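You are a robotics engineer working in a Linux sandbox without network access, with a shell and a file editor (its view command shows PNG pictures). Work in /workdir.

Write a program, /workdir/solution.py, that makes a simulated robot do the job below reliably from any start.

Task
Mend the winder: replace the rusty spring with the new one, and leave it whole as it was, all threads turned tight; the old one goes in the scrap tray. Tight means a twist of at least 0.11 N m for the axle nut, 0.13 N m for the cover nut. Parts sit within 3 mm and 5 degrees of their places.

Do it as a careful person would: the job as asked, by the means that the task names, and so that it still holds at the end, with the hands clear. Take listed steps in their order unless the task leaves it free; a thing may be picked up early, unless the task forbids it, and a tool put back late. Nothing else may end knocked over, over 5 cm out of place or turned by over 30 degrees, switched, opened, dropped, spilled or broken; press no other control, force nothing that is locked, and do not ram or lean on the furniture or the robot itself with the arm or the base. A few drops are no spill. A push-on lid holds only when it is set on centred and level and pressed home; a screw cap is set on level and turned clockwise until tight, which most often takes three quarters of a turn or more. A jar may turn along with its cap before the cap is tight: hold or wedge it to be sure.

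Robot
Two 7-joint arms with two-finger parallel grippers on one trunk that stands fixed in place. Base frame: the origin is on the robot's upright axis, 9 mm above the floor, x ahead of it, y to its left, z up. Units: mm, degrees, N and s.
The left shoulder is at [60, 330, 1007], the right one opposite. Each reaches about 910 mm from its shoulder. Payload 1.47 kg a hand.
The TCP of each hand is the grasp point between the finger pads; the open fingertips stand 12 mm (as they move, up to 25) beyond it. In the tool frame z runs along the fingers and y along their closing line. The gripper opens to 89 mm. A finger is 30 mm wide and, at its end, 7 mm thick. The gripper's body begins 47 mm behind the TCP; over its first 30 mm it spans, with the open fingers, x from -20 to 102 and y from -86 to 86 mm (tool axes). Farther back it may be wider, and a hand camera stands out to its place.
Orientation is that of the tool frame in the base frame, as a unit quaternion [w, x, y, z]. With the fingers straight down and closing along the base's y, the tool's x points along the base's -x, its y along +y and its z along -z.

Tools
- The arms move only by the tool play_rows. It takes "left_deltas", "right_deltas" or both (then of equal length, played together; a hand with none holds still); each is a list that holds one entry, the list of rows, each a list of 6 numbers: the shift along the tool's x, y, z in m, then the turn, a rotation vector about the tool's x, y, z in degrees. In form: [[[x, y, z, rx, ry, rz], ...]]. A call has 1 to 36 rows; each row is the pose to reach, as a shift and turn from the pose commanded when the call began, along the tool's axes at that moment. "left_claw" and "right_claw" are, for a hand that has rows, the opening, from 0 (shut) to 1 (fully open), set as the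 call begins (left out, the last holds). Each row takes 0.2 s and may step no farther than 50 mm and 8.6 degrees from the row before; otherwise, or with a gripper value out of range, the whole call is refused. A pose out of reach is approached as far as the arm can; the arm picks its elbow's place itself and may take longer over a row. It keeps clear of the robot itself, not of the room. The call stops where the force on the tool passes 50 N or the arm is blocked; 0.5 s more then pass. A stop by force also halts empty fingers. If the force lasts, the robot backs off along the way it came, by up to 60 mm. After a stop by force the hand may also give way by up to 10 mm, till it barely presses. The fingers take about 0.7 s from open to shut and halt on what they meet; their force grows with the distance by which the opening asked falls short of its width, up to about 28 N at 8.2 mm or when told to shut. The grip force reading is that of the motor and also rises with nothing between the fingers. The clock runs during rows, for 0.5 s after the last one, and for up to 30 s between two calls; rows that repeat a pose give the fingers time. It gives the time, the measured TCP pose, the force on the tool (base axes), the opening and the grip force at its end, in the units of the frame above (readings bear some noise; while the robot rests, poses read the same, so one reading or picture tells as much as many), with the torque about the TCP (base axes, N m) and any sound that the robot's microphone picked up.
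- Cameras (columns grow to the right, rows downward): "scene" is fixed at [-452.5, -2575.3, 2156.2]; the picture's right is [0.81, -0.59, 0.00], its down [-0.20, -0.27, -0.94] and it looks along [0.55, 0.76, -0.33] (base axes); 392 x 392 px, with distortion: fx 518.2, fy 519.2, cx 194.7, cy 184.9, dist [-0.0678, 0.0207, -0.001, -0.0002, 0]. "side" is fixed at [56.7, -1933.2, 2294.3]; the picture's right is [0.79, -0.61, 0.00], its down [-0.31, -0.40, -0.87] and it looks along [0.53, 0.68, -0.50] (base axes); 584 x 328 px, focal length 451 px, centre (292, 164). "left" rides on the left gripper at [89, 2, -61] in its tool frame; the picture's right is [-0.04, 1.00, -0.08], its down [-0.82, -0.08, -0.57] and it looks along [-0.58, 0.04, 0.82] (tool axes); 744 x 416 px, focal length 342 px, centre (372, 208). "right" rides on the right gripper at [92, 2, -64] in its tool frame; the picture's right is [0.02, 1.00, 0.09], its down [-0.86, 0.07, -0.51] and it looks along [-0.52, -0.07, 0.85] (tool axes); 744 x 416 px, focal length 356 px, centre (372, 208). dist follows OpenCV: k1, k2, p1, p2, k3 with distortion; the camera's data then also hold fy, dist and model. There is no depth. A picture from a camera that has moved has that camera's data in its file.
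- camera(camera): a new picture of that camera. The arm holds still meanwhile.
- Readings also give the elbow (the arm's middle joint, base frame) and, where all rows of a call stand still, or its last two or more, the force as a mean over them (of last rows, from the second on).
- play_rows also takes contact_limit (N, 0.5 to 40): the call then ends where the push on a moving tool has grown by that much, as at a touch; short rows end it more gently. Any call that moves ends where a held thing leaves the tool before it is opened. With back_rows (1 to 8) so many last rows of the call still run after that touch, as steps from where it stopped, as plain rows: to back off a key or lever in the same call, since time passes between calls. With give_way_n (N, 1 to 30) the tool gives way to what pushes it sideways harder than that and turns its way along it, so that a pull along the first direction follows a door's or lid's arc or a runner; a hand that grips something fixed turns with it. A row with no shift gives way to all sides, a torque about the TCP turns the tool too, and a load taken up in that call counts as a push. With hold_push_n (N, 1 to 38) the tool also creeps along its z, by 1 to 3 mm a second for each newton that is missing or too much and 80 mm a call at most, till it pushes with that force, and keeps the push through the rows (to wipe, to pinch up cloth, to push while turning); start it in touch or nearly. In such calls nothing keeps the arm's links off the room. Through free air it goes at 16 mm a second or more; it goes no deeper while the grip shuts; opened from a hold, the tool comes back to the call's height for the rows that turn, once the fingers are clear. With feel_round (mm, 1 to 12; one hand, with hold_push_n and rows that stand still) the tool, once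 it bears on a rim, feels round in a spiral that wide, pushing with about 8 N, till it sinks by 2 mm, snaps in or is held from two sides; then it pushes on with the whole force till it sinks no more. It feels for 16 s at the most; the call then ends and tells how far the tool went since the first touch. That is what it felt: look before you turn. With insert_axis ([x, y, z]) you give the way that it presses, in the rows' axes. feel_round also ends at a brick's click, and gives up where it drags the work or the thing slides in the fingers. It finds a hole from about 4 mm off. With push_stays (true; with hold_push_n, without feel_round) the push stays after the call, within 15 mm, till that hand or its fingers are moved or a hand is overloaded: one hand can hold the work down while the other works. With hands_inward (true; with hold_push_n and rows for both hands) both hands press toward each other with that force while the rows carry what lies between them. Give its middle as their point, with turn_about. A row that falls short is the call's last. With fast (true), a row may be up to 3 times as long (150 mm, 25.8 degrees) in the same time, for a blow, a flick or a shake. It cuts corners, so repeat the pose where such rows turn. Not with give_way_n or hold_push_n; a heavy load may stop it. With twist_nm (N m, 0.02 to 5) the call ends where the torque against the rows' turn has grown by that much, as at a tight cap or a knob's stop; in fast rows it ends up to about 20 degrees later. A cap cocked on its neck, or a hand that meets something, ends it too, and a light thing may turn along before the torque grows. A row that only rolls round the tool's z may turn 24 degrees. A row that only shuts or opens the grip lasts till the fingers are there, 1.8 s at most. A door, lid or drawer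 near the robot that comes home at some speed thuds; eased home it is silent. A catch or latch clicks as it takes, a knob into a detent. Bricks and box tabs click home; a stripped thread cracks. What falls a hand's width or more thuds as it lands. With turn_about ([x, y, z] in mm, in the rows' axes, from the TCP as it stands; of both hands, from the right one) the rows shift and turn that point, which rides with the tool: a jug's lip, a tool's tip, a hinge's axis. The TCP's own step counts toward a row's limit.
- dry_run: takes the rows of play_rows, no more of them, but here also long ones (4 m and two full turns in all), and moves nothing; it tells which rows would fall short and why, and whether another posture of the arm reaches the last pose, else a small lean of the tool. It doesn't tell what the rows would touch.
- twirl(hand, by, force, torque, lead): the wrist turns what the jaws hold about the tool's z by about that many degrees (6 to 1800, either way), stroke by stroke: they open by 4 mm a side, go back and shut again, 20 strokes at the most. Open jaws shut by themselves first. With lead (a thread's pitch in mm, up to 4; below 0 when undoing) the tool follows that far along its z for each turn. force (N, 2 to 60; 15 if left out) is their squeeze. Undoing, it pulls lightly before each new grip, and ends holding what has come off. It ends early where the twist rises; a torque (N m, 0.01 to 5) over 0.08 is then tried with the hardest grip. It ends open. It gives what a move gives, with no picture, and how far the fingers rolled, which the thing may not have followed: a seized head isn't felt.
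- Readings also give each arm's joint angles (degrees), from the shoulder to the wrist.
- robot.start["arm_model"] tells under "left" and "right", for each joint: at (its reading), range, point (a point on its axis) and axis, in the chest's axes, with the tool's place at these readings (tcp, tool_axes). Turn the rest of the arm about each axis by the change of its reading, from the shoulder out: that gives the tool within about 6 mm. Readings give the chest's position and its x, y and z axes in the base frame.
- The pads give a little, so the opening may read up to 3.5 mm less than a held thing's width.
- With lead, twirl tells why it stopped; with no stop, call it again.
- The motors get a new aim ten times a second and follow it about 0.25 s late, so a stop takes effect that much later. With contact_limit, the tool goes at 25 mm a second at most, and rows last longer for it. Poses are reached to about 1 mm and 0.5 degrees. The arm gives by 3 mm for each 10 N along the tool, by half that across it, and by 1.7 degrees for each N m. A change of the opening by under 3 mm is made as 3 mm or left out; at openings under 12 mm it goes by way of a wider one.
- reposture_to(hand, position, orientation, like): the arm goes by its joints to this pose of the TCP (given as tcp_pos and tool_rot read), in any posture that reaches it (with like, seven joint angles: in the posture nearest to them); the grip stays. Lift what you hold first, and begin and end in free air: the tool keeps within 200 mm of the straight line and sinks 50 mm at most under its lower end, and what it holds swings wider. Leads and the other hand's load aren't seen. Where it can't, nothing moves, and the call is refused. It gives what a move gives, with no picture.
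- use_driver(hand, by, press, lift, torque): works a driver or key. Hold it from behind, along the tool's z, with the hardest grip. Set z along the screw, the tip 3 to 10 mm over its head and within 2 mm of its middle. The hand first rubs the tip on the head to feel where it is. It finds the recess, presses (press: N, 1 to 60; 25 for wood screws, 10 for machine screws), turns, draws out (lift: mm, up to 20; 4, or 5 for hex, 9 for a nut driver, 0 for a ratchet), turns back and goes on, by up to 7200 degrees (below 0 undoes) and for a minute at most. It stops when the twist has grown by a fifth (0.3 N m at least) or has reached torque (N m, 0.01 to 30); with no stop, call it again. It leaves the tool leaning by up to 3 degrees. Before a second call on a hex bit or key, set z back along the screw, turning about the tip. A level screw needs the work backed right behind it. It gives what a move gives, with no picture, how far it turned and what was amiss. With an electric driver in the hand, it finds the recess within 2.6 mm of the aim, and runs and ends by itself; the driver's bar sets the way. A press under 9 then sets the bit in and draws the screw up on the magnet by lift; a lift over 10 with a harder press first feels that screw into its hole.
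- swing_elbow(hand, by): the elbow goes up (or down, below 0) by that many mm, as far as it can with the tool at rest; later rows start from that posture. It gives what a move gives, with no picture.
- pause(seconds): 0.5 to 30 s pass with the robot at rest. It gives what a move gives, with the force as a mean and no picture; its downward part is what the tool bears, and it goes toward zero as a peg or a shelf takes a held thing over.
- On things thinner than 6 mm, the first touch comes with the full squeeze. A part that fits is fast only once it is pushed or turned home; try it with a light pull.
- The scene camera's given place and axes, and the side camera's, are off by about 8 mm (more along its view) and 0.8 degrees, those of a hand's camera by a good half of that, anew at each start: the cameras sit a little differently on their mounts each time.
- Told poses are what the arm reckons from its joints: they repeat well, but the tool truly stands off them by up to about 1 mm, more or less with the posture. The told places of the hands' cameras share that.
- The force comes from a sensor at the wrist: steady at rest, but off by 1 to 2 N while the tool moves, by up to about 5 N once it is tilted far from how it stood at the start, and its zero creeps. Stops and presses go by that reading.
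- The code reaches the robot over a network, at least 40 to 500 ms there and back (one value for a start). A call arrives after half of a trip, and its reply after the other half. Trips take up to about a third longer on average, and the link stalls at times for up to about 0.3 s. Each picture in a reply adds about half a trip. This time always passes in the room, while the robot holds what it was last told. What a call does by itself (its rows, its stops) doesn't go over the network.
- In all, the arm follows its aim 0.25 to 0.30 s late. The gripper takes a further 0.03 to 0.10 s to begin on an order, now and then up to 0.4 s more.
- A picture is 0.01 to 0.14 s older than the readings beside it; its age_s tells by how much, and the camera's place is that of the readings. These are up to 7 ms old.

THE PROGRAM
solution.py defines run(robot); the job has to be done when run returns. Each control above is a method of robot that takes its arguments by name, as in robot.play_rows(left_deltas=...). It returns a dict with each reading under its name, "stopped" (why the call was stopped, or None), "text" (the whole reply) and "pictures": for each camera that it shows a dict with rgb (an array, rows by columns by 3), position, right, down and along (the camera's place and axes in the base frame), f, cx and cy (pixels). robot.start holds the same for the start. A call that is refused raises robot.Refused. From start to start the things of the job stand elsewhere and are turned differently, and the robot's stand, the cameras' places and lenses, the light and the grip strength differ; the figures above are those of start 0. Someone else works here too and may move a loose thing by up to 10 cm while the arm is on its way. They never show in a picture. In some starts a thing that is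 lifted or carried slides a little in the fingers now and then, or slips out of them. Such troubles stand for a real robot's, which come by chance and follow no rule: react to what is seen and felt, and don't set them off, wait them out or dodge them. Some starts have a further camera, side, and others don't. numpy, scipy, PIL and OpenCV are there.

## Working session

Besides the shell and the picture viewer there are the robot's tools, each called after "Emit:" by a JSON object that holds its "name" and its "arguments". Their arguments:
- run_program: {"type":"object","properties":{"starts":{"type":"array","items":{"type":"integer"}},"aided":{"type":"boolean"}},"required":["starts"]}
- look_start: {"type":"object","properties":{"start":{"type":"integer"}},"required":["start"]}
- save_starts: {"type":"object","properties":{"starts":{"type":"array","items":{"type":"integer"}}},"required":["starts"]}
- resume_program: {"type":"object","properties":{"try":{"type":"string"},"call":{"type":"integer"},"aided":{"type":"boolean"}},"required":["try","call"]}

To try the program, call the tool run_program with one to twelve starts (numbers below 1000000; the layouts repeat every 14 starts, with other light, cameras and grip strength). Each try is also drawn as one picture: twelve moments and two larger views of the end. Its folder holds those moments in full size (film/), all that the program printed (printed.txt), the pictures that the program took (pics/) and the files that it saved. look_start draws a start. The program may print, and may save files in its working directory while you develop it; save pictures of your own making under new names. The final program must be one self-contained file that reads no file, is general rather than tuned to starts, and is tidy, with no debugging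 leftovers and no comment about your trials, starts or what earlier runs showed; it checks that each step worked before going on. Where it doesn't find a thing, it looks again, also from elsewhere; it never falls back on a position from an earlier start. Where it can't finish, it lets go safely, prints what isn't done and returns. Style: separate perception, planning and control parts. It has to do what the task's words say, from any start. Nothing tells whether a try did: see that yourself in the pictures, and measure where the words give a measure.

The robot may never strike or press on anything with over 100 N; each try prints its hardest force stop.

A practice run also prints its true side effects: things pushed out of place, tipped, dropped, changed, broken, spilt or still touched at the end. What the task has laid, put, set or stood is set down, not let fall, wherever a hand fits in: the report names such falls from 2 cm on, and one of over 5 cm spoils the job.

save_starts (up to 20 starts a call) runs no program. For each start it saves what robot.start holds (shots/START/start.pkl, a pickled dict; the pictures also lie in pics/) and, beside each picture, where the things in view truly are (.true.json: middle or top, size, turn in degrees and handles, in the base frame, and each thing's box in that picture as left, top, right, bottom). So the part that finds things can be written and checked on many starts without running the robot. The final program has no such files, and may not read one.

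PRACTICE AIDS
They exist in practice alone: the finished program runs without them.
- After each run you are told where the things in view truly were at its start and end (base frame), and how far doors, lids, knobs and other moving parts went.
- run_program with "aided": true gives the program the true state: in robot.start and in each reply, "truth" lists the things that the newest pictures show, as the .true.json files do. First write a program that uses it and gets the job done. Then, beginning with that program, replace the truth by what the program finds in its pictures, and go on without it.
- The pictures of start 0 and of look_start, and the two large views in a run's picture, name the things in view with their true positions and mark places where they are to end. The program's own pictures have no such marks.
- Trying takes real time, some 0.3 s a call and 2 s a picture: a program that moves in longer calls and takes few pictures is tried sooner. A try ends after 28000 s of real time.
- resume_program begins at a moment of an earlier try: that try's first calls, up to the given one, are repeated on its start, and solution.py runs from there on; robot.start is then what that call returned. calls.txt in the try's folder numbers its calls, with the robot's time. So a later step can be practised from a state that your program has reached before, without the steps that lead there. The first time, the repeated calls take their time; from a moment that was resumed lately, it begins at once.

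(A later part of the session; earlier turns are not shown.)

View /workdir/view/e2.png

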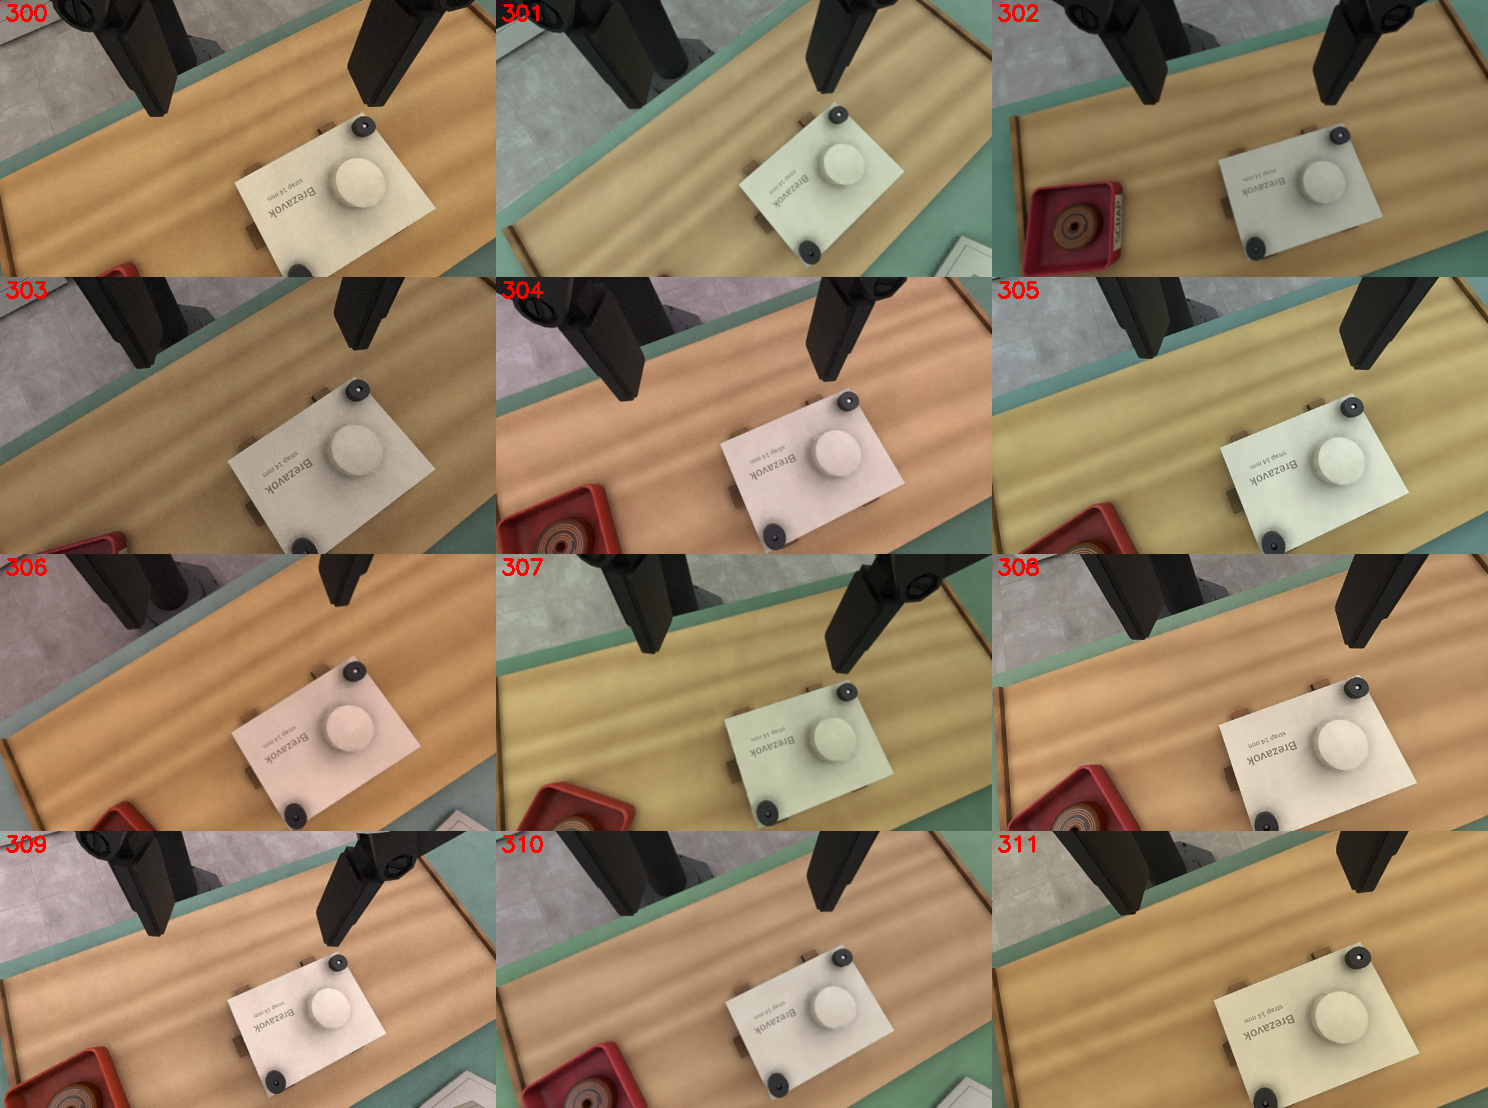

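View /workdir/view/e14.png

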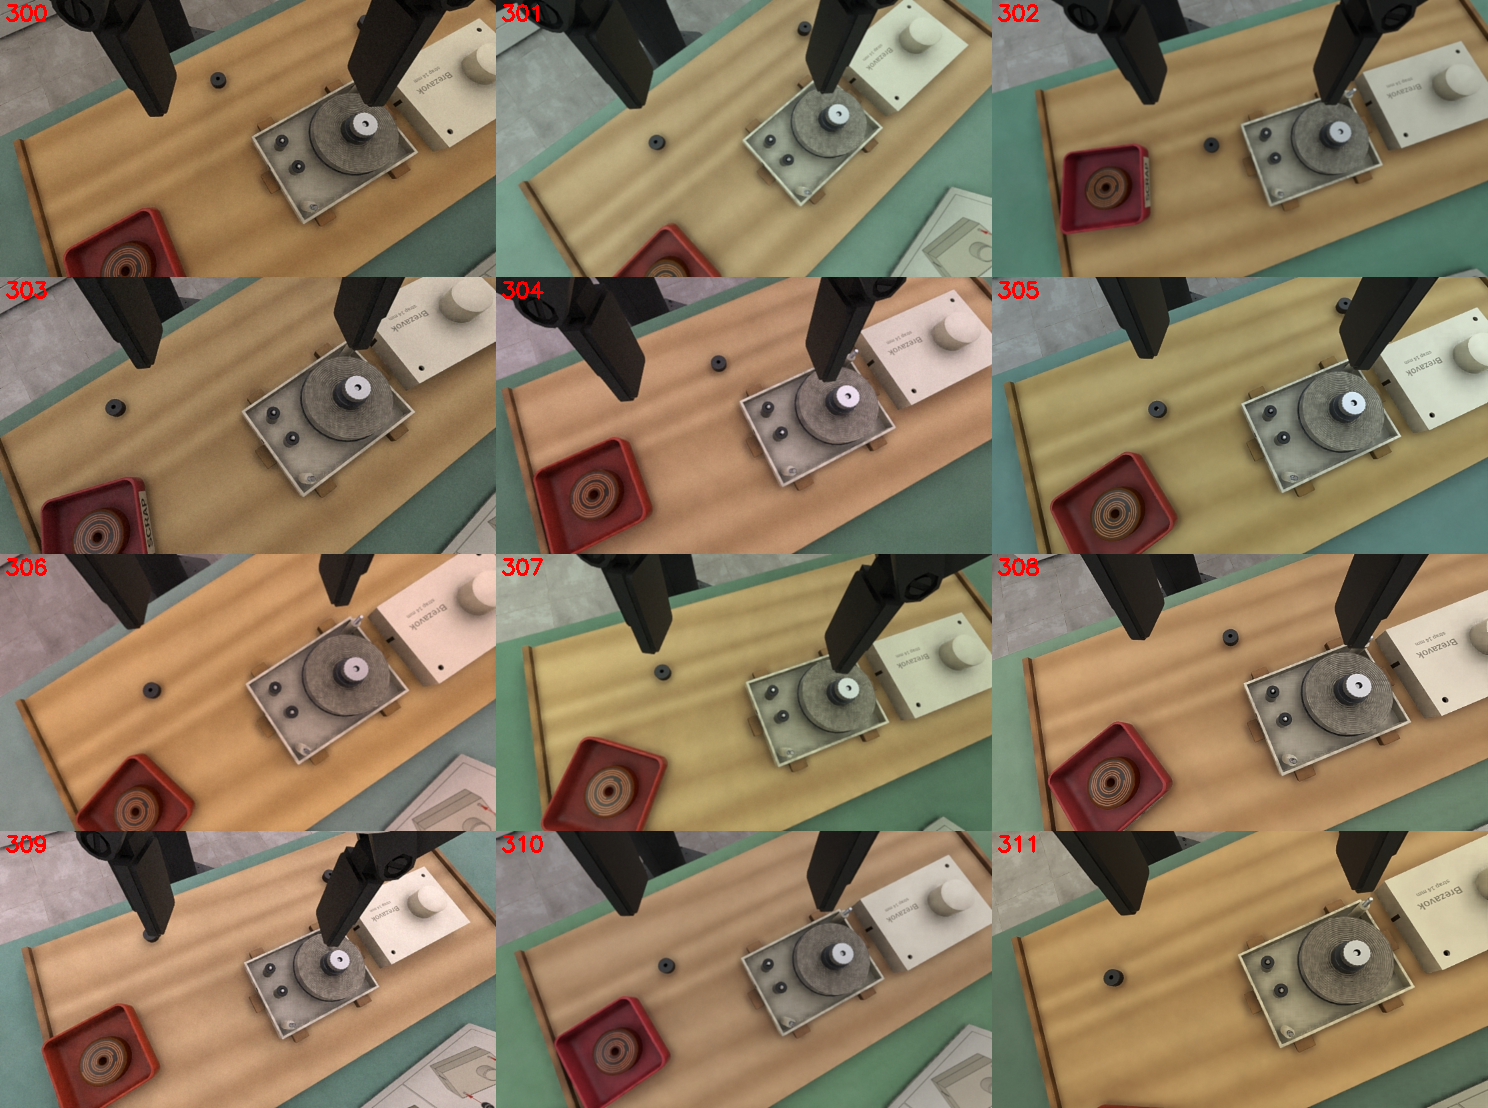

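```bash
cd /workdir && md5sum solution.py dev/solution_v2.py
```

```text
79468fe2e170151de6b1c40f1fc5b24a  solution.py
79468fe2e170151de6b1c40f1fc5b24a  dev/solution_v2.py
```

Emit:
{"name": "run_program", "arguments": {"starts": [312,313,4001,4002,4003,4004,4005,4006,4007,4008,4009,4010]}}

```text
start 312: the program ran to its end; ended at 1172 s after 517 calls; force stops 0; side effects: none; picture: runs/038_start312/film.png
truly, at the start (base frame, mm): new spring middle [821.0, -20.0, 747.0], turned -89.0 degrees; winder cover middle [720.0, 97.0, 779.0], turned -90.0 degrees; cover nut middle [679.0, 159.0, 786.0], turned -90.0 degrees; cover nut middle [761.0, 35.0, 788.0], turned -132.0 degrees; winder scrap top [692.0, -150.0, 745.0], turned -98.0 degrees; scrap tray middle [692.0, -150.0, 753.0], turned -98.0 degrees; winder work board middle [680.0, 97.0, 738.0], turned -90.0 degrees
truly, at the end (base frame, mm): new spring middle [720.0, 119.0, 751.0], turned -110.0 degrees; winder cover middle [719.0, 98.0, 779.0], turned -91.0 degrees; cover nut middle [680.0, 159.0, 786.0], turned -42.0 degrees; cover nut middle [760.0, 35.0, 786.0], turned 41.0 degrees; rusty spring middle [692.0, -150.0, 751.0], turned -98.0 degrees; winder scrap top [692.0, -150.0, 745.0], turned -98.0 degrees; scrap tray middle [692.0, -150.0, 753.0], turned -98.0 degrees; winder work board middle [680.0, 97.0, 738.0], turned -90.0 degrees; winder housing middle [720.0, 97.0, 766.0], turned -91.0 degrees; shutter winder leaflet middle [968.0, 132.0, 859.0], turned -93.0 degrees
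The winder is mended and the rusty spring is in the scrap tray.

start 313: the program ran to its end; ended at 1058 s after 520 calls; force stops 0; side effects: none; picture: runs/038_start313/film.png
truly, at the start (base frame, mm): new spring middle [610.0, 52.0, 757.0], turned 119.0 degrees; winder cover middle [730.0, 124.0, 788.0], turned -86.0 degrees; cover nut middle [685.0, 183.0, 796.0], turned -86.0 degrees; cover nut middle [775.0, 65.0, 797.0], turned -151.0 degrees; winder scrap top [750.0, -109.0, 755.0], turned 134.0 degrees; scrap tray middle [750.0, -109.0, 763.0], turned 134.0 degrees; winder work board middle [690.0, 121.0, 748.0], turned -86.0 degrees; winder housing middle [730.0, 124.0, 776.0], turned -86.0 degrees
truly, at the end (base frame, mm): new spring middle [729.0, 145.0, 761.0], turned 118.0 degrees; winder cover middle [729.0, 122.0, 788.0], turned -87.0 degrees; cover nut middle [775.0, 64.0, 796.0], turned 35.0 degrees; rusty spring middle [750.0, -109.0, 761.0], turned -42.0 degrees; winder scrap top [750.0, -109.0, 755.0], turned 134.0 degrees; winder work board middle [690.0, 121.0, 748.0], turned -86.0 degrees; winder housing middle [730.0, 123.0, 776.0], turned -87.0 degrees; scrap tray middle [750.0, -109.0, 763.0], turned 134.0 degrees
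While trying to lay the rusty spring in the scrap tray: the rusty spring is not to be seen where it was.
The winder is mended and the rusty spring is in the scrap tray.

start 4001: the program ran to its end; ended at 1054 s after 540 calls; force stops 0; side effects: none; picture: runs/038_start4001/film.png
truly, at the start (base frame, mm): new spring middle [694.0, -19.0, 758.0], turned 87.0 degrees; winder cover middle [723.0, 113.0, 789.0], turned -88.0 degrees; cover nut middle [680.0, 174.0, 797.0], turned -88.0 degrees; cover nut middle [766.0, 53.0, 798.0], turned 100.0 degrees; winder scrap top [732.0, -128.0, 756.0], turned 104.0 degrees; scrap tray middle [732.0, -128.0, 764.0], turned 104.0 degrees; winder work board middle [683.0, 112.0, 749.0], turned -88.0 degrees; winder housing middle [723.0, 113.0, 777.0], turned -88.0 degrees
truly, at the end (base frame, mm): new spring middle [721.0, 136.0, 762.0], turned 87.0 degrees; winder cover middle [722.0, 114.0, 789.0], turned -88.0 degrees; cover nut middle [680.0, 174.0, 797.0], turned -42.0 degrees; cover nut middle [765.0, 53.0, 797.0], turned -84.0 degrees; rusty spring middle [731.0, -127.0, 762.0], turned -77.0 degrees; winder scrap top [731.0, -127.0, 756.0], turned 104.0 degrees; scrap tray middle [731.0, -127.0, 764.0], turned 104.0 degrees; winder work board middle [682.0, 112.0, 749.0], turned -88.0 degrees; winder housing middle [722.0, 114.0, 777.0], turned -88.0 degrees
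The winder is mended and the rusty spring is in the scrap tray.

start 4002: the program ran to its end; ended at 1059 s after 534 calls; force stops 0; side effects: none; picture: runs/038_start4002/film.png
truly, at the start (base frame, mm): new spring middle [697.0, -51.0, 759.0], turned -119.0 degrees; winder cover middle [734.0, 114.0, 790.0], turned -87.0 degrees; cover nut middle [689.0, 173.0, 798.0], turned 9.0 degrees; winder scrap top [748.0, -139.0, 757.0], turned 19.0 degrees; winder work board middle [694.0, 112.0, 750.0], turned -87.0 degrees; winder housing middle [734.0, 114.0, 778.0], turned -87.0 degrees; scrap tray middle [748.0, -139.0, 765.0], turned 19.0 degrees
truly, at the end (base frame, mm): new spring middle [732.0, 136.0, 763.0], turned -118.0 degrees; winder cover middle [732.0, 115.0, 790.0], turned -87.0 degrees; cover nut middle [688.0, 174.0, 798.0], turned 141.0 degrees; cover nut middle [777.0, 54.0, 798.0], turned -169.0 degrees; rusty spring middle [746.0, -138.0, 763.0], turned -73.0 degrees; winder scrap top [747.0, -138.0, 757.0], turned 20.0 degrees; scrap tray middle [747.0, -138.0, 765.0], turned 20.0 degrees; winder work board middle [693.0, 112.0, 750.0], turned -87.0 degrees; winder housing middle [732.0, 114.0, 778.0], turned -87.0 degrees
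While trying to fit the reel: the reel slipped out.
While trying to fit the cover: the cover slipped out.
The winder is mended and the rusty spring is in the scrap tray.

start 4003: the program ran to its end; ended at 993 s after 515 calls; force stops 0; side effects: none; picture: runs/038_start4003/film.png
truly, at the start (base frame, mm): new spring middle [662.0, -58.0, 746.0], turned 169.0 degrees; winder cover middle [715.0, 73.0, 778.0], turned -93.0 degrees; cover nut middle [677.0, 137.0, 786.0], turned -109.0 degrees; cover nut middle [753.0, 9.0, 787.0], turned -128.0 degrees; winder scrap top [713.0, -182.0, 744.0], turned 50.0 degrees
truly, at the end (base frame, mm): new spring middle [716.0, 95.0, 750.0], turned 169.0 degrees; winder cover middle [714.0, 73.0, 778.0], turned -93.0 degrees; cover nut middle [677.0, 137.0, 785.0], turned 22.0 degrees; cover nut middle [753.0, 9.0, 785.0], turned 59.0 degrees; rusty spring middle [714.0, -182.0, 750.0], turned -34.0 degrees; winder scrap top [713.0, -183.0, 744.0], turned 50.0 degrees; scrap tray middle [713.0, -183.0, 752.0], turned 50.0 degrees; winder work board middle [675.0, 74.0, 737.0], turned -93.0 degrees; winder housing middle [715.0, 73.0, 765.0], turned -93.0 degrees
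While trying to fit the cover nut: the cover nut is not to be seen where it was.
The winder is mended and the rusty spring is in the scrap tray.

start 4004: the program ran to its end; ended at 1157 s after 521 calls; force stops 0; side effects: none; picture: runs/038_start4004/film.png
truly, at the start (base frame, mm): new spring middle [815.0, -34.0, 742.0], turned -58.0 degrees; winder cover middle [734.0, 125.0, 773.0], turned -88.0 degrees; cover nut middle [691.0, 186.0, 781.0], turned -88.0 degrees; cover nut middle [776.0, 64.0, 781.0], turned 180.0 degrees; winder scrap top [733.0, -119.0, 740.0], turned 111.0 degrees; scrap tray middle [733.0, -119.0, 748.0], turned 111.0 degrees; winder work board middle [694.0, 124.0, 733.0], turned -88.0 degrees; winder housing middle [734.0, 125.0, 761.0], turned -88.0 degrees
truly, at the end (base frame, mm): new spring middle [733.0, 149.0, 746.0], turned -44.0 degrees; winder cover middle [732.0, 127.0, 773.0], turned -89.0 degrees; cover nut middle [691.0, 187.0, 781.0], turned -42.0 degrees; cover nut middle [775.0, 65.0, 781.0], turned 16.0 degrees; rusty spring middle [734.0, -117.0, 746.0], turned -70.0 degrees; winder scrap top [732.0, -118.0, 740.0], turned 111.0 degrees; winder work board middle [693.0, 125.0, 733.0], turned -88.0 degrees; winder housing middle [733.0, 126.0, 761.0], turned -89.0 degrees; scrap tray middle [732.0, -118.0, 748.0], turned 111.0 degrees
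While trying to take off the reel: the reel slipped out.
The winder is mended and the rusty spring is in the scrap tray.

start 4005: the program ran to its end; ended at 1151 s after 587 calls; force stops 0; side effects: none; picture: runs/038_start4005/film.png
truly, at the start (base frame, mm): new spring middle [654.0, -68.0, 758.0], turned -44.0 degrees; winder cover middle [730.0, 93.0, 789.0], turned -88.0 degrees; cover nut middle [687.0, 154.0, 797.0], turned -88.0 degrees; winder scrap top [719.0, -175.0, 756.0], turned -83.0 degrees; scrap tray middle [719.0, -175.0, 764.0], turned -83.0 degrees; winder work board middle [690.0, 92.0, 749.0], turned -88.0 degrees; winder housing middle [730.0, 93.0, 777.0], turned -88.0 degrees
truly, at the end (base frame, mm): new spring middle [730.0, 115.0, 762.0], turned -44.0 degrees; winder cover middle [729.0, 93.0, 789.0], turned -88.0 degrees; cover nut middle [687.0, 153.0, 797.0], turned -37.0 degrees; cover nut middle [773.0, 32.0, 797.0], turned -149.0 degrees; rusty spring middle [719.0, -177.0, 762.0], turned -83.0 degrees; winder scrap top [719.0, -176.0, 756.0], turned -83.0 degrees; scrap tray middle [719.0, -176.0, 764.0], turned -83.0 degrees; winder work board middle [690.0, 91.0, 749.0], turned -88.0 degrees; winder housing middle [730.0, 92.0, 777.0], turned -88.0 degrees
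While trying to take off the reel: the reel slipped out.
While trying to fit the reel: the reel slipped out.
The winder is mended and the rusty spring is in the scrap tray.

start 4006: the program ran to its end; ended at 1052 s after 513 calls; force stops 0; side effects: none; picture: runs/038_start4006/film.png
truly, at the start (base frame, mm): new spring middle [705.0, -38.0, 753.0], turned 76.0 degrees; winder cover middle [726.0, 116.0, 785.0], turned -89.0 degrees; cover nut middle [683.0, 177.0, 792.0], turned -89.0 degrees; cover nut middle [768.0, 55.0, 794.0], turned 174.0 degrees; winder scrap top [705.0, -140.0, 751.0], turned 7.0 degrees; scrap tray middle [705.0, -140.0, 759.0], turned 7.0 degrees; winder work board middle [685.0, 115.0, 744.0], turned -89.0 degrees
truly, at the end (base frame, mm): new spring middle [726.0, 137.0, 757.0], turned 73.0 degrees; winder cover middle [725.0, 116.0, 785.0], turned -89.0 degrees; cover nut middle [684.0, 177.0, 792.0], turned -32.0 degrees; cover nut middle [768.0, 54.0, 792.0], turned 73.0 degrees; rusty spring middle [706.0, -141.0, 757.0], turned -83.0 degrees; winder scrap top [705.0, -141.0, 751.0], turned 7.0 degrees; scrap tray middle [705.0, -141.0, 759.0], turned 7.0 degrees; winder work board middle [686.0, 114.0, 744.0], turned -89.0 degrees; winder housing middle [726.0, 115.0, 773.0], turned -89.0 degrees
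The winder is mended and the rusty spring is in the scrap tray.

start 4007: the program ran to its end; ended at 1006 s after 483 calls; force stops 0; side effects: none; picture: runs/038_start4007/film.png
truly, at the start (base frame, mm): new spring middle [640.0, 1.0, 759.0], turned 97.0 degrees; winder cover middle [736.0, 146.0, 791.0], turned -92.0 degrees; cover nut middle [697.0, 209.0, 799.0], turned 32.0 degrees; winder scrap top [819.0, -114.0, 757.0], turned 152.0 degrees; winder work board middle [696.0, 147.0, 750.0], turned -92.0 degrees; winder housing middle [736.0, 145.0, 778.0], turned -92.0 degrees
truly, at the end (base frame, mm): new spring middle [737.0, 168.0, 763.0], turned 97.0 degrees; winder cover middle [736.0, 146.0, 790.0], turned -93.0 degrees; rusty spring middle [818.0, -115.0, 763.0], turned -118.0 degrees; winder scrap top [819.0, -114.0, 757.0], turned 152.0 degrees; winder work board middle [696.0, 147.0, 750.0], turned -92.0 degrees; winder housing middle [736.0, 146.0, 778.0], turned -93.0 degrees; scrap tray middle [819.0, -114.0, 765.0], turned 152.0 degrees
The winder is mended and the rusty spring is in the scrap tray.

start 4008: the program ran to its end; ended at 1193 s after 521 calls; force stops 0; side effects: none; picture: runs/038_start4008/film.png
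truly, at the start (base frame, mm): new spring middle [821.0, -20.0, 747.0], turned -89.0 degrees; winder cover middle [720.0, 97.0, 779.0], turned -90.0 degrees; cover nut middle [679.0, 159.0, 786.0], turned -90.0 degrees; cover nut middle [761.0, 35.0, 788.0], turned -132.0 degrees; winder scrap top [692.0, -150.0, 745.0], turned -98.0 degrees; scrap tray middle [692.0, -150.0, 753.0], turned -98.0 degrees; winder work board middle [680.0, 97.0, 738.0], turned -90.0 degrees; winder housing middle [720.0, 97.0, 766.0], turned -90.0 degrees
truly, at the end (base frame, mm): new spring middle [721.0, 119.0, 751.0], turned -110.0 degrees; winder cover middle [720.0, 98.0, 779.0], turned -91.0 degrees; cover nut middle [681.0, 159.0, 786.0], turned -44.0 degrees; cover nut middle [762.0, 35.0, 786.0], turned 121.0 degrees; rusty spring middle [695.0, -150.0, 751.0], turned -97.0 degrees; winder scrap top [693.0, -150.0, 745.0], turned -98.0 degrees; scrap tray middle [693.0, -150.0, 753.0], turned -98.0 degrees; winder work board middle [681.0, 97.0, 738.0], turned -90.0 degrees; winder housing middle [721.0, 97.0, 766.0], turned -91.0 degrees; shutter winder leaflet middle [968.0, 132.0, 859.0], turned -93.0 degrees
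The winder is mended and the rusty spring is in the scrap tray.

start 4009: the program ran to its end; ended at 496 s after 246 calls; force stops 0; side effects: none; picture: runs/038_start4009/film.png
truly, at the start (base frame, mm): new spring middle [610.0, 52.0, 757.0], turned 119.0 degrees; winder cover middle [730.0, 124.0, 788.0], turned -86.0 degrees; cover nut middle [685.0, 183.0, 796.0], turned -86.0 degrees; cover nut middle [775.0, 65.0, 797.0], turned -151.0 degrees; winder scrap top [750.0, -109.0, 755.0], turned 134.0 degrees; winder work board middle [690.0, 121.0, 748.0], turned -86.0 degrees; winder housing middle [730.0, 124.0, 776.0], turned -86.0 degrees; scrap tray middle [750.0, -109.0, 763.0], turned 134.0 degrees
truly, at the end (base frame, mm): new spring middle [610.0, 52.0, 757.0], turned 119.0 degrees; strap reel middle [600.0, 146.0, 764.0], turned -82.0 degrees; guide roller middle [704.0, 71.0, 767.0], turned -86.0 degrees; guide roller middle [736.0, 74.0, 767.0], turned -87.0 degrees; winder cover middle [731.0, 300.0, 772.0], turned -86.0 degrees; axle nut middle [706.0, 89.0, 766.0], turned 19.0 degrees; cover nut middle [585.0, -13.0, 757.0], turned 105.0 degrees; rusty spring middle [729.0, 145.0, 761.0], turned -86.0 degrees; winder scrap top [750.0, -109.0, 755.0], turned 134.0 degrees; winder work board middle [690.0, 121.0, 748.0], turned -86.0 degrees; winder housing middle [730.0, 124.0, 776.0], turned -86.0 degrees; scrap tray middle [750.0, -109.0, 763.0], turned 134.0 degrees
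While trying to take off the axle nut: the axle nut slipped out.
While trying to take off the axle nut: the axle nut lay on its side.
While trying to take off the axle nut: the axle nut lay on its side.
While trying to take off the axle nut: the axle nut lay on its side.
While trying to take off the axle nut: the axle nut lay on its side.
While trying to take off the axle nut: the axle nut lay on its side.
While trying to take off the axle nut: the axle nut lay on its side.
While trying to take off the axle nut: the axle nut lay on its side.
While trying to take off the axle nut: the axle nut lay on its side.
While trying to take off the axle nut: the axle nut lay on its side.
While trying to take off the axle nut: the axle nut lay on its side.
While trying to take off the axle nut: the axle nut lay on its side.
While trying to take off the axle nut: the axle nut lay on its side.
Stopping: could not take off the axle nut.
Not done: take off the axle nut; take off the reel; take off the rusty spring; lay the rusty spring in the scrap tray; fit the new spring; fit the reel; fit the axle nut; fit the cover; fit the cover nut; fit the cover nut; see that the rusty spring is still in the tray.

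start 4010: the program ran to its end; ended at 992 s after 500 calls; force stops 0; side effects: none; picture: runs/038_start4010/film.png
truly, at the start (base frame, mm): new spring middle [645.0, 82.0, 744.0], turned 133.0 degrees; winder cover middle [737.0, 119.0, 775.0], turned -87.0 degrees; cover nut middle [692.0, 178.0, 783.0], turned -87.0 degrees; cover nut middle [782.0, 59.0, 784.0], turned -8.0 degrees; winder scrap top [756.0, -132.0, 742.0], turned -88.0 degrees; scrap tray middle [756.0, -132.0, 750.0], turned -88.0 degrees; winder work board middle [697.0, 116.0, 735.0], turned -87.0 degrees
truly, at the end (base frame, mm): new spring middle [736.0, 141.0, 748.0], turned 152.0 degrees; winder cover middle [737.0, 119.0, 775.0], turned -87.0 degrees; cover nut middle [693.0, 178.0, 783.0], turned -45.0 degrees; cover nut middle [782.0, 59.0, 783.0], turned -161.0 degrees; rusty spring middle [757.0, -132.0, 748.0], turned -88.0 degrees; winder scrap top [756.0, -132.0, 742.0], turned -88.0 degrees; scrap tray middle [756.0, -132.0, 750.0], turned -88.0 degrees; winder work board middle [697.0, 116.0, 735.0], turned -87.0 degrees; winder housing middle [737.0, 118.0, 763.0], turned -87.0 degrees
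The winder is mended and the rusty spring is in the scrap tray.
```

```bash
cd /workdir && md5sum solution.py dev/solution_v2.py && ls && ls src dev && wc -l src/*.py && cat dev/endpics.py
```

```text
79468fe2e170151de6b1c40f1fc5b24a  solution.py
79468fe2e170151de6b1c40f1fc5b24a  dev/solution_v2.py
dev
pics
runs
shots
solution.py
src
start0
view
dev:
build.sh
core0.py
dl.sh
draw.py
draw2.py
e1.py
e2.py
e3.py
e4.py
e5.py
e6.py
e7.py
ed.py
endpics.py
errs.py
fl.sh
harness.py
held.py
kin.py
learn_finger.py
lg.py
lib.py
lint.py
loop.py
loop.sh
off.py
parks.py
pr.py
rs.py
show.py
slip.py
slip.sh
solution_v1.py
solution_v2.py
sv.py
t_kin.py
t_kin2.py
tg.py
tq.py
truths.py
w2.py
w3.py

src:
a_base.py
b_shapes.py
c_view.py
d_find.py
e_plan.py
f_arm.py
g_job.py
  111 src/a_base.py
  170 src/b_shapes.py
  164 src/c_view.py
  341 src/d_find.py
  259 src/e_plan.py
  156 src/f_arm.py
  689 src/g_job.py
 1890 total
import glob,cv2,sys,numpy as np
run,back=sys.argv[1],[int(a) for a in sys.argv[2:]]
for b in back:
    ims=[]
    for r in sorted(glob.glob(f'runs/{run}_*')):
        fs=sorted(f for f in glob.glob(r+'/pics/*') if f.endswith(('png','jpg')))
        extra=3*('cover nut' in open(r+'/printed.txt').read() and b>3)
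        im=cv2.resize(cv2.imread(fs[-b-extra])[::-1,::-1],(496,277)); cv2.putText(im,r[-3:],(5,20),0,.7,(0,0,255),2); ims.append(im)
    cv2.imwrite(f'view/e{b}.png',np.vstack([np.hstack(ims[i:i+3]) for i in range(0,12,3)]))
```

```bash
cd /workdir && python dev/endpics.py 038 2; ls view | head -50
```

```text
a.png
b.png
e14.png
e2.png
m.png
```

View /workdir/view/e2.png

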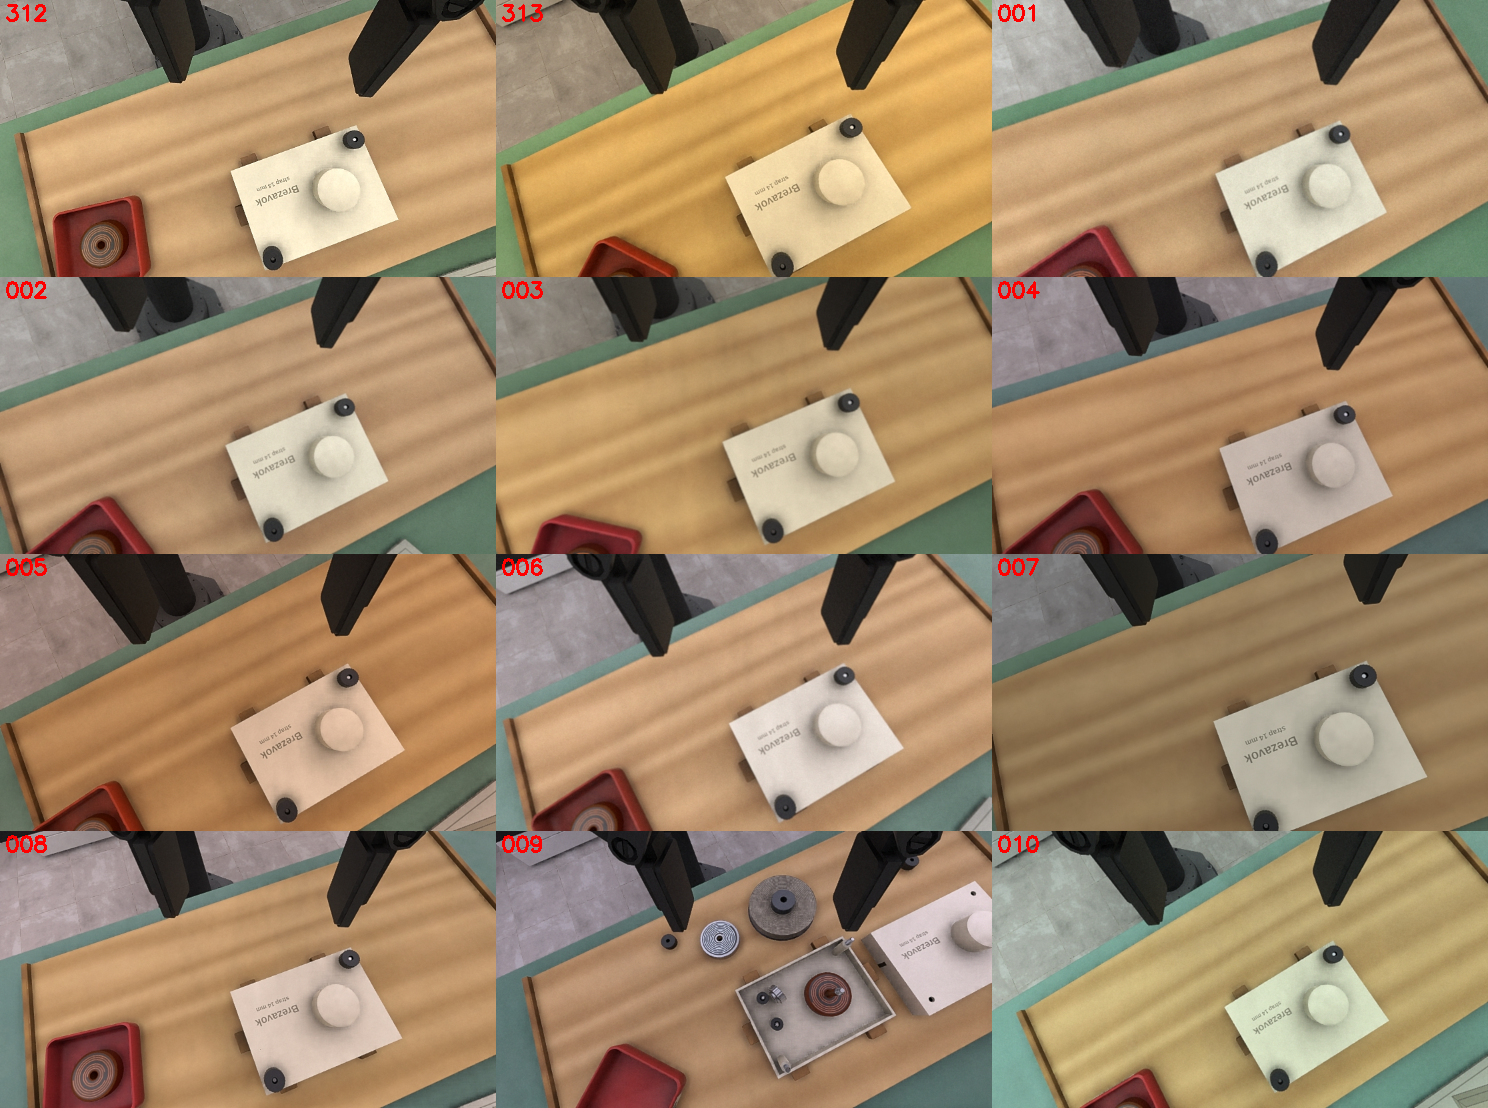

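```bash
cd /workdir && cat src/g_job.py | head -360
```

```text
@dataclass(eq=False)
class Part:
    kind: Kind
    seat: tuple  # the place of its foot in the winder's frame
    pose: Pose = None  # where it was last seen or left
    astray: bool = False  # whether it may have fallen or tipped since
    hidden_at: Pose = None  # where it could not be seen from close by


class Job:
    """The steps of the repair. Each begins with a look at where its part is, so it can be repeated."""
    TRIES = 12

    def __init__(self, robot):
        self.robot = robot
        self.arms = [Arm(robot, hand) for hand in ("left", "right")]
        self.main = self.winder = self.level = self.board = self.tray = None
        self.bumps = []  # where the fingers have been in vain
        self.nuts = [Part(COVER_NUT, (*stud, 39)) for stud in STUDS]
        self.cover, self.reel = Part(COVER, (0, 0, 16)), Part(REEL, (0, 0, 16))
        self.old, self.new = Part(RUSTY_SPRING, (0, 0, 4)), Part(NEW_SPRING, (0, 0, 4))
        self.stack = [*self.nuts, self.cover, Part(AXLE_NUT, (0, 0, 42)), self.reel]
        self.parts = [*self.stack, self.old, self.new]

    # ---- the order of the work

    def steps(self):
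        return [("find the winder", self.survey, ()),
                *[(f"take off the {part.kind.name}", self.remove, (part,)) for part in [*self.stack, self.old]],
                ("lay the rusty spring in the scrap tray", self.scrap, (self.old,)),
                *[(f"fit the {part.kind.name}", self.install, (part,)) for part in [self.new, *self.stack[::-1]]],
                ("see that the rusty spring is still in the tray", self.scrap, (self.old,))]

    def mend(self):
        """Does the job; returns the names of the steps that are not done."""
        steps = self.steps()
        try:
            while steps:
                self.attempt(*steps[0])
                del steps[0]
        except (Failure, self.robot.Refused) as failure:
            print(f"Stopping: {failure}.")
        finally:
            for arm in self.arms:
                self.withdraw(arm)
        return [name for name, _, _ in steps]

    def attempt(self, name, step, parts):
        for _ in range(self.TRIES):
            try:
                return step(*parts)
            except (Mishap, self.robot.Refused) as mishap:
                print(f"While trying to {name}: {mishap}.")
                for arm in self.arms:
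                    self.free_hand(arm)
                for part in parts:
                    part.astray = True
        raise Failure(f"could not {name}")

    def free_hand(self, arm):
        """After a mishap: lays down what the hand still carries, or lets go of what stands."""
        for tries_left in (2, 1, 0):
            with contextlib.suppress(Mishap, self.robot.Refused):
                if arm.part is not None and tries_left:
                    self.park(arm)
                elif arm.part is not None:
                    arm.slide(arm.aim.at_height(self.level).p)
                    self.release(arm, arm.pose @ arm.hold)
        arm.part = None
        if self.winder is not None and arm.aim.p[2] < self.clear_height(arm) - 1:
            arm.grip(arm.gap + 2 * FINGER_ROOM)
            arm.slide(arm.aim.at_height(self.clear_height(arm)).p, limit=10)

    def withdraw(self, arm):
        try:
            self.free_hand(arm)
            self.rest(arm)
        except (Mishap, self.robot.Refused) as mishap:
            print(f"The {arm.hand} arm did not get back to rest: {mishap}.")

    # ---- getting about

    def clear_height(self, arm, goal=None):
        """The TCP's height at which the fingers, and what they hold, pass over all on the way to a goal."""
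        hanging, radius = 32.0, 60.0
        if arm.part is not None:
            hanging = arm.aim.p[2] - arm.part.kind.solid(arm.aim @ arm.hold)[:, 2].min()
            radius = max(arm.part.kind.radius, arm.part.kind.width / 2 + 15)
        tall = [(self.winder @ (MIDDLE, 0, 0), 95), (self.cover.pose.p, 35)]
        if goal is not None and all(beside(point, arm.aim.p, goal.p) > radius + size for point, size in tall):
            return self.level + REEL.height + hanging + 6
        return self.level + (WINDER_HEIGHT if self.closed else 53) + hanging + 2

    def rest(self, arm):
        goal = arm.reach.rest()
        if np.linalg.norm(arm.aim.p - goal.p) > 20:
            arm.travel(goal, 0 if self.winder is None else self.clear_height(arm) + 40, OPEN)

    def untwist(self, arm):
        arm.move(arm.aim.at_height(arm.reach.rest().p[2] - 60))
        arm.unfold()

    def go(self, arm, goal, gap=None):
        """Takes an arm to a pose, with the other one out of its way."""
        for other in self.arms:
            if other is not arm:
                self.rest(other)
        if arm.twisted and arm.part is None:
            self.untwist(arm)
        arm.travel(goal, 0 if self.winder is None else self.clear_height(arm, goal), gap)

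    def view_of(self, point, distance=230, arm=None, **how):
        """A picture from above a point, or None where no arm gets there."""
        nearest = min(self.arms, key=lambda one: apart(point, one.reach.shoulder) - 110 * (one is self.main))
        arm = arm or nearest
        goal = arm.reach.viewpoint(arm.lens, point, distance, **how)
        if goal is None:
            return None
        self.go(arm, goal, OPEN)
        view = arm.look()
        if self.board is not None:
            self.board.update(view)
        return view

    # ---- finding things

    def survey(self):
        """Finds the winder, and learns how the cameras sit and where the board is free."""
        for arm in self.arms:
            arm.unfold()
        for arm in self.arms:
            for goal in arm.reach.lookouts():
                if arm.mount is None:
                    self.go(arm, goal, OPEN)
                    arm.mount = mount_from_fingers(arm.look())
        cover = self.first_sight_of_cover()
        arm = self.main = min(self.arms, key=lambda one: apart(cover.p, one.reach.shoulder))
        middle = cover @ (MIDDLE, 0, 23)
        views = [self.view_of(middle, 215, arm, aside=aside, least_tilt=tilt)
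                 for aside, tilt in ((-45, 10), (45, 10), (10, 30))]
        if None in views:
            raise Failure("the winder is out of reach")
        mount, sighting = mount_from_cover(views, np.zeros(6) if arm.mount is None else arm.mount, cover)
        if sighting.support < 0.6:
            raise Mishap("the views of the winder don't agree")
        arm.mount, self.winder = mount, sighting.pose.raised(-16)
        self.level = self.winder.p[2]
        for part in [*self.stack, self.old]:
            part.pose = self.seat(part)
        self.board = BoardMap(views[-1], self.winder.p.copy())
        for side in (-140, 140):
            view = self.view_of(self.winder.p + (-70, side, 0), 340, arm)
            view = view.without(COVER.solid(self.cover.pose, 5))
            self.new.pose = self.new.pose or spot(view, NEW_SPRING, self.winder.p, 360)
            self.tray = self.tray or spot_tray(view, self.level)
        self.find_tray()
        if self.new.pose is None:
            self.find(self.new)
        else:
            self.new.pose = self.new.pose.at_height(self.level)

    def first_sight_of_cover(self):
        for arm in self.arms:
            for goal in arm.reach.lookouts():
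                self.go(arm, goal, OPEN)
                cover = spot_cover(arm.look().without_fingers())
                if cover is not None:
                    return cover
        raise Failure("the winder is nowhere to be seen")

    def search_points(self, last):
        """Where to look for a thing: where it was, round there, and then all over the bench."""
        points = [self.winder.p + (x, y, 0) for y in (-300, -190, -80, 30, 140, 250) for x in (40, -40, -120)]
        if last is None:
            return points
        shifts = ((0, 0, 0), (0, 75, 0), (-60, 0, 0), (0, -75, 0), (60, 0, 0))
        last = last.at_height(min(last.p[2], self.level + 25)).p
        return [last + shift for shift in shifts] + sorted(points, key=lambda point: apart(point, last))

    def seat(self, part):
        return self.winder @ Pose(part.seat)

    def is_seated(self, part):
        """Whether the part is on its pin: a nut on its thread, any other right home."""
        if part.pose is None or part.kind.on_head or any(arm.part is part for arm in self.arms):
            return False
        off = self.seat(part).toward(part.pose)
        play = 4 + (part.kind.thread.length if part.kind.thread else 0)
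        return apart(off, (0, 0)) < 3.5 and -5 < off[2] < play and part.pose.lean < (12 if part.kind.thread else 3)

    def is_beside_reel(self, part):
        x, y, z = self.winder.inverse() @ part.pose.p
        return self.is_seated(self.reel) and not self.closed and abs(x - MIDDLE) < 72 and abs(y) < 51 and z < 25

    @property
    def closed(self):
        return self.is_seated(self.cover)

    def find(self, part):
        """Looks for a part till it is found, and notes where it is."""
        others = [other.pose @ (UP * other.kind.face[2]) for other in self.parts if other is not part and other.pose
                  and (other in self.nuts or other is self.cover or not self.is_seated(other))]
        kinds = [part.kind, OVERTURNED[part.kind]] if part.kind in OVERTURNED else [part.kind]
        views, yaw = [], (part.pose or self.winder).yaw
        for point in self.search_points(part.pose):
            view = self.view_of(point)
            if view is None:
                continue
            if part.pose is not None and not part.astray:
                pose = spot(view, part.kind, part.pose.p, 8, others)
                part.astray = pose is None
                if pose is not None:
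                    part.pose = pose.at_height(part.pose.p[2])
                    return
            views.sort(key=lambda one: apart(one.camera.p, view.camera.p))
            for other, kind in itertools.product(views[:2], kinds):
                pose = search([other, view], kind, Pose.level((*point[:2], self.level), yaw), others,
                              least_support=max(0.62, 0.8 - 0.05 * len(views)))
                if pose is not None:
                    part.kind = kind
                    self.note(part, pose, view)
                    return
            views.append(view)
        raise Failure(f"the {part.kind.name} is nowhere to be seen")

    def note(self, part, pose, view):
        """Notes a part's new pose; one whose middle is as low as it can be stands level."""
        if part is not self.cover and apart(pose.p, self.seat(part).p) < 25:
            with contextlib.suppress(Mishap):
                self.check_winder(view.without(part.kind.solid(pose)))
        sunk = self.level - part.kind.solid(pose, 0)[:, 2].min()
        pose = pose.raised(sunk if 0 < sunk < 8 else 0)
        seat, half = self.seat(part), UP * part.kind.height / 2
        if part.pose is not None and apart(part.pose @ half, pose @ half) > 6:
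            self.bumps = []
        upright = Pose.level(pose @ half - half, pose.yaw)
        z = seat.p[2] if apart(upright.p, seat.p) < 3.5 else self.level
        stands = abs(upright.p[2] - z) < 2.2 and pose.lean < TOPPLED
        part.pose, part.astray = upright.at_height(z) if stands else pose, False

    def find_tray(self):
        for point in self.search_points(self.tray):
            view = self.view_of(point, 260)
            tray = None if view is None else spot_tray(view, self.level)
            if tray is not None:
                self.tray = tray
                return view
        raise Failure("the scrap tray is nowhere to be seen")

    def check_winder(self, view):
        """Measures the winder anew, as it has some play between its chocks."""
        if not self.closed and self.is_seated(self.reel):
            view = view.without(REEL.solid(self.seat(self.reel)))
        pose = measure_winder(view, self.winder.at_height(self.level), self.closed)
        if pose is None:
            raise Mishap("the winder is not where it was")
        seated = [part for part in self.parts if self.is_seated(part)]
        self.winder = pose
        for part in seated:
            part.pose = self.seat(part)

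    def check_hold(self, arm):
        """Sees how the part lies in the hand; returns the view, with the part masked out."""
        kind = arm.part.kind
        view = arm.look()
        held = measure_held(view, kind, view.tool @ arm.hold)
        if held is None:
            raise Mishap(f"the {kind.name} is not as it was gripped")
        arm.hold = view.tool.inverse() @ held
        return view.without(kind.solid(held))

    # ---- picking up and laying down

    def straddle(self, arm, part, yaw, tilt):
        """Brings the open fingers round a part, with a last look from just above it."""
        kind = part.kind
        above = max(kind.height - kind.tips + 20, self.level + 48 - part.pose.p[2] - kind.tips)
        above += 0.5 * min(part.pose.lean, 30)
        self.go(arm, grasp_askew(kind, part.pose, yaw, tilt).raised(above), kind.width + 2 * FINGER_ROOM)
        view = arm.look()
        if self.is_seated(part):
            self.check_winder(view)
        elif is_overturned(view, kind, part.pose):
            part.kind = OVERTURNED[kind]
            raise Mishap(f"the {kind.name} lies the other way up")
        else:
            pose = measure(view, kind, part.pose)
            if pose is None and (part.hidden_at is None or apart(part.hidden_at.p, part.pose.p) > 3):
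                part.hidden_at = part.pose
                raise Mishap(f"the {kind.name} is not to be seen where it was")
            part.pose, part.hidden_at = pose or part.pose, None
        goal = grasp_askew(kind, part.pose, yaw, tilt)
        closing = goal.R[:, 1]
        arm.move(goal.shifted((UP - closing * closing[2]) * (above - 8)))
        arm.slide(goal.p, gentle=2)
        if arm.pose.p[2] > goal.p[2] + 4:
            self.avoid(arm)
            raise Mishap(f"a finger met something beside the {kind.name}")

    def avoid(self, arm):
        """Keeps later tries away from where the fingertips now are, till the part has moved."""
        self.bumps += [arm.pose @ (0, side * (arm.gap / 2 + 4), fingertip(arm.gap)) for side in (1, -1)]

    def close_on(self, arm, part):
        """Grips a part without dragging at it; returns the force that the free hand read."""
        arm.grip(None)
        free_force = arm.force
        arm.grip(part.kind.width - 15)
        if not arm.holds(part.kind):
            raise Mishap(f"the fingers missed the {part.kind.name}")
        arm.relieve(free_force)
        return free_force

    def take(self, arm, part):
        """Notes that the part is in the hand; the fingers have centred it between them."""
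        hold = arm.pose.inverse() @ part.pose
        arm.part, arm.hold = part, Pose(hold.p * (1, 0, 1), hold.R)

    def pick(self, arm, part, yaw, tilt):
        self.straddle(arm, part, yaw, tilt)
        free_force = self.close_on(arm, part)
        self.take(arm, part)
        self.draw_up(arm, free_force)
        self.bumps = []
        if part.pose.p[2] == self.level:
            self.board.bare |= self.board.under(part.kind.solid(part.pose, 10))
        if part.pose.lean > 1:
            arm.move(arm.aim.at_height(max(self.clear_height(arm), arm.aim.p[2])))
            arm.move(self.carry_pose(arm, (arm.aim @ arm.hold).p))

    def draw_up(self, arm, free_force):
        """Lifts the held part gently off its footing or its pin; one that is caught is left there."""
        part, start = arm.part, arm.aim.p
        held, seat = arm.aim @ arm.hold, self.seat(part)
        lift = max(10, (apart(held.p, seat.p) < 10) * (seat.p[2] + part.kind.entry + 3 - held.p[2]))
        for _ in range(3):
            stopped = arm.slide(start + UP * lift)
            caught = arm.force[2] < free_force[2] - (2.0 if part.kind.thread else 3.5)
            if caught or not stopped:
                break
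        if caught or stopped:
            arm.slide(start, limit=8)
            part.pose, arm.part = held, None
            raise Mishap(f"the {part.kind.name} is caught")

    @property
    def square_yaw(self):
        """The tool's yaw that closes the fingers along the winder's length."""
        return wrapped(self.winder.yaw + 90, 180)

    def obstacles(self, part):
        """Points on all that stands round a part."""
        return np.vstack([self.winder @ HOUSING_BULK, self.tray @ TRAY_RIM, *self.bumps]
                         + [other.pose @ other.kind.outline[:, :3] for other in self.parts if other is not part])

    def best_grip(self, arm, part, least_tilt=0):
        liked = self.square_yaw + (part.pose.yaw - self.winder.yaw if part is self.cover else 0)
        floor = self.level - BOARD_THICKNESS * (part.pose.p[2] < self.level - 5)
        return plan_grip(arm.reach, self.obstacles(part), floor, part.kind, part.pose, liked, least_tilt)
```

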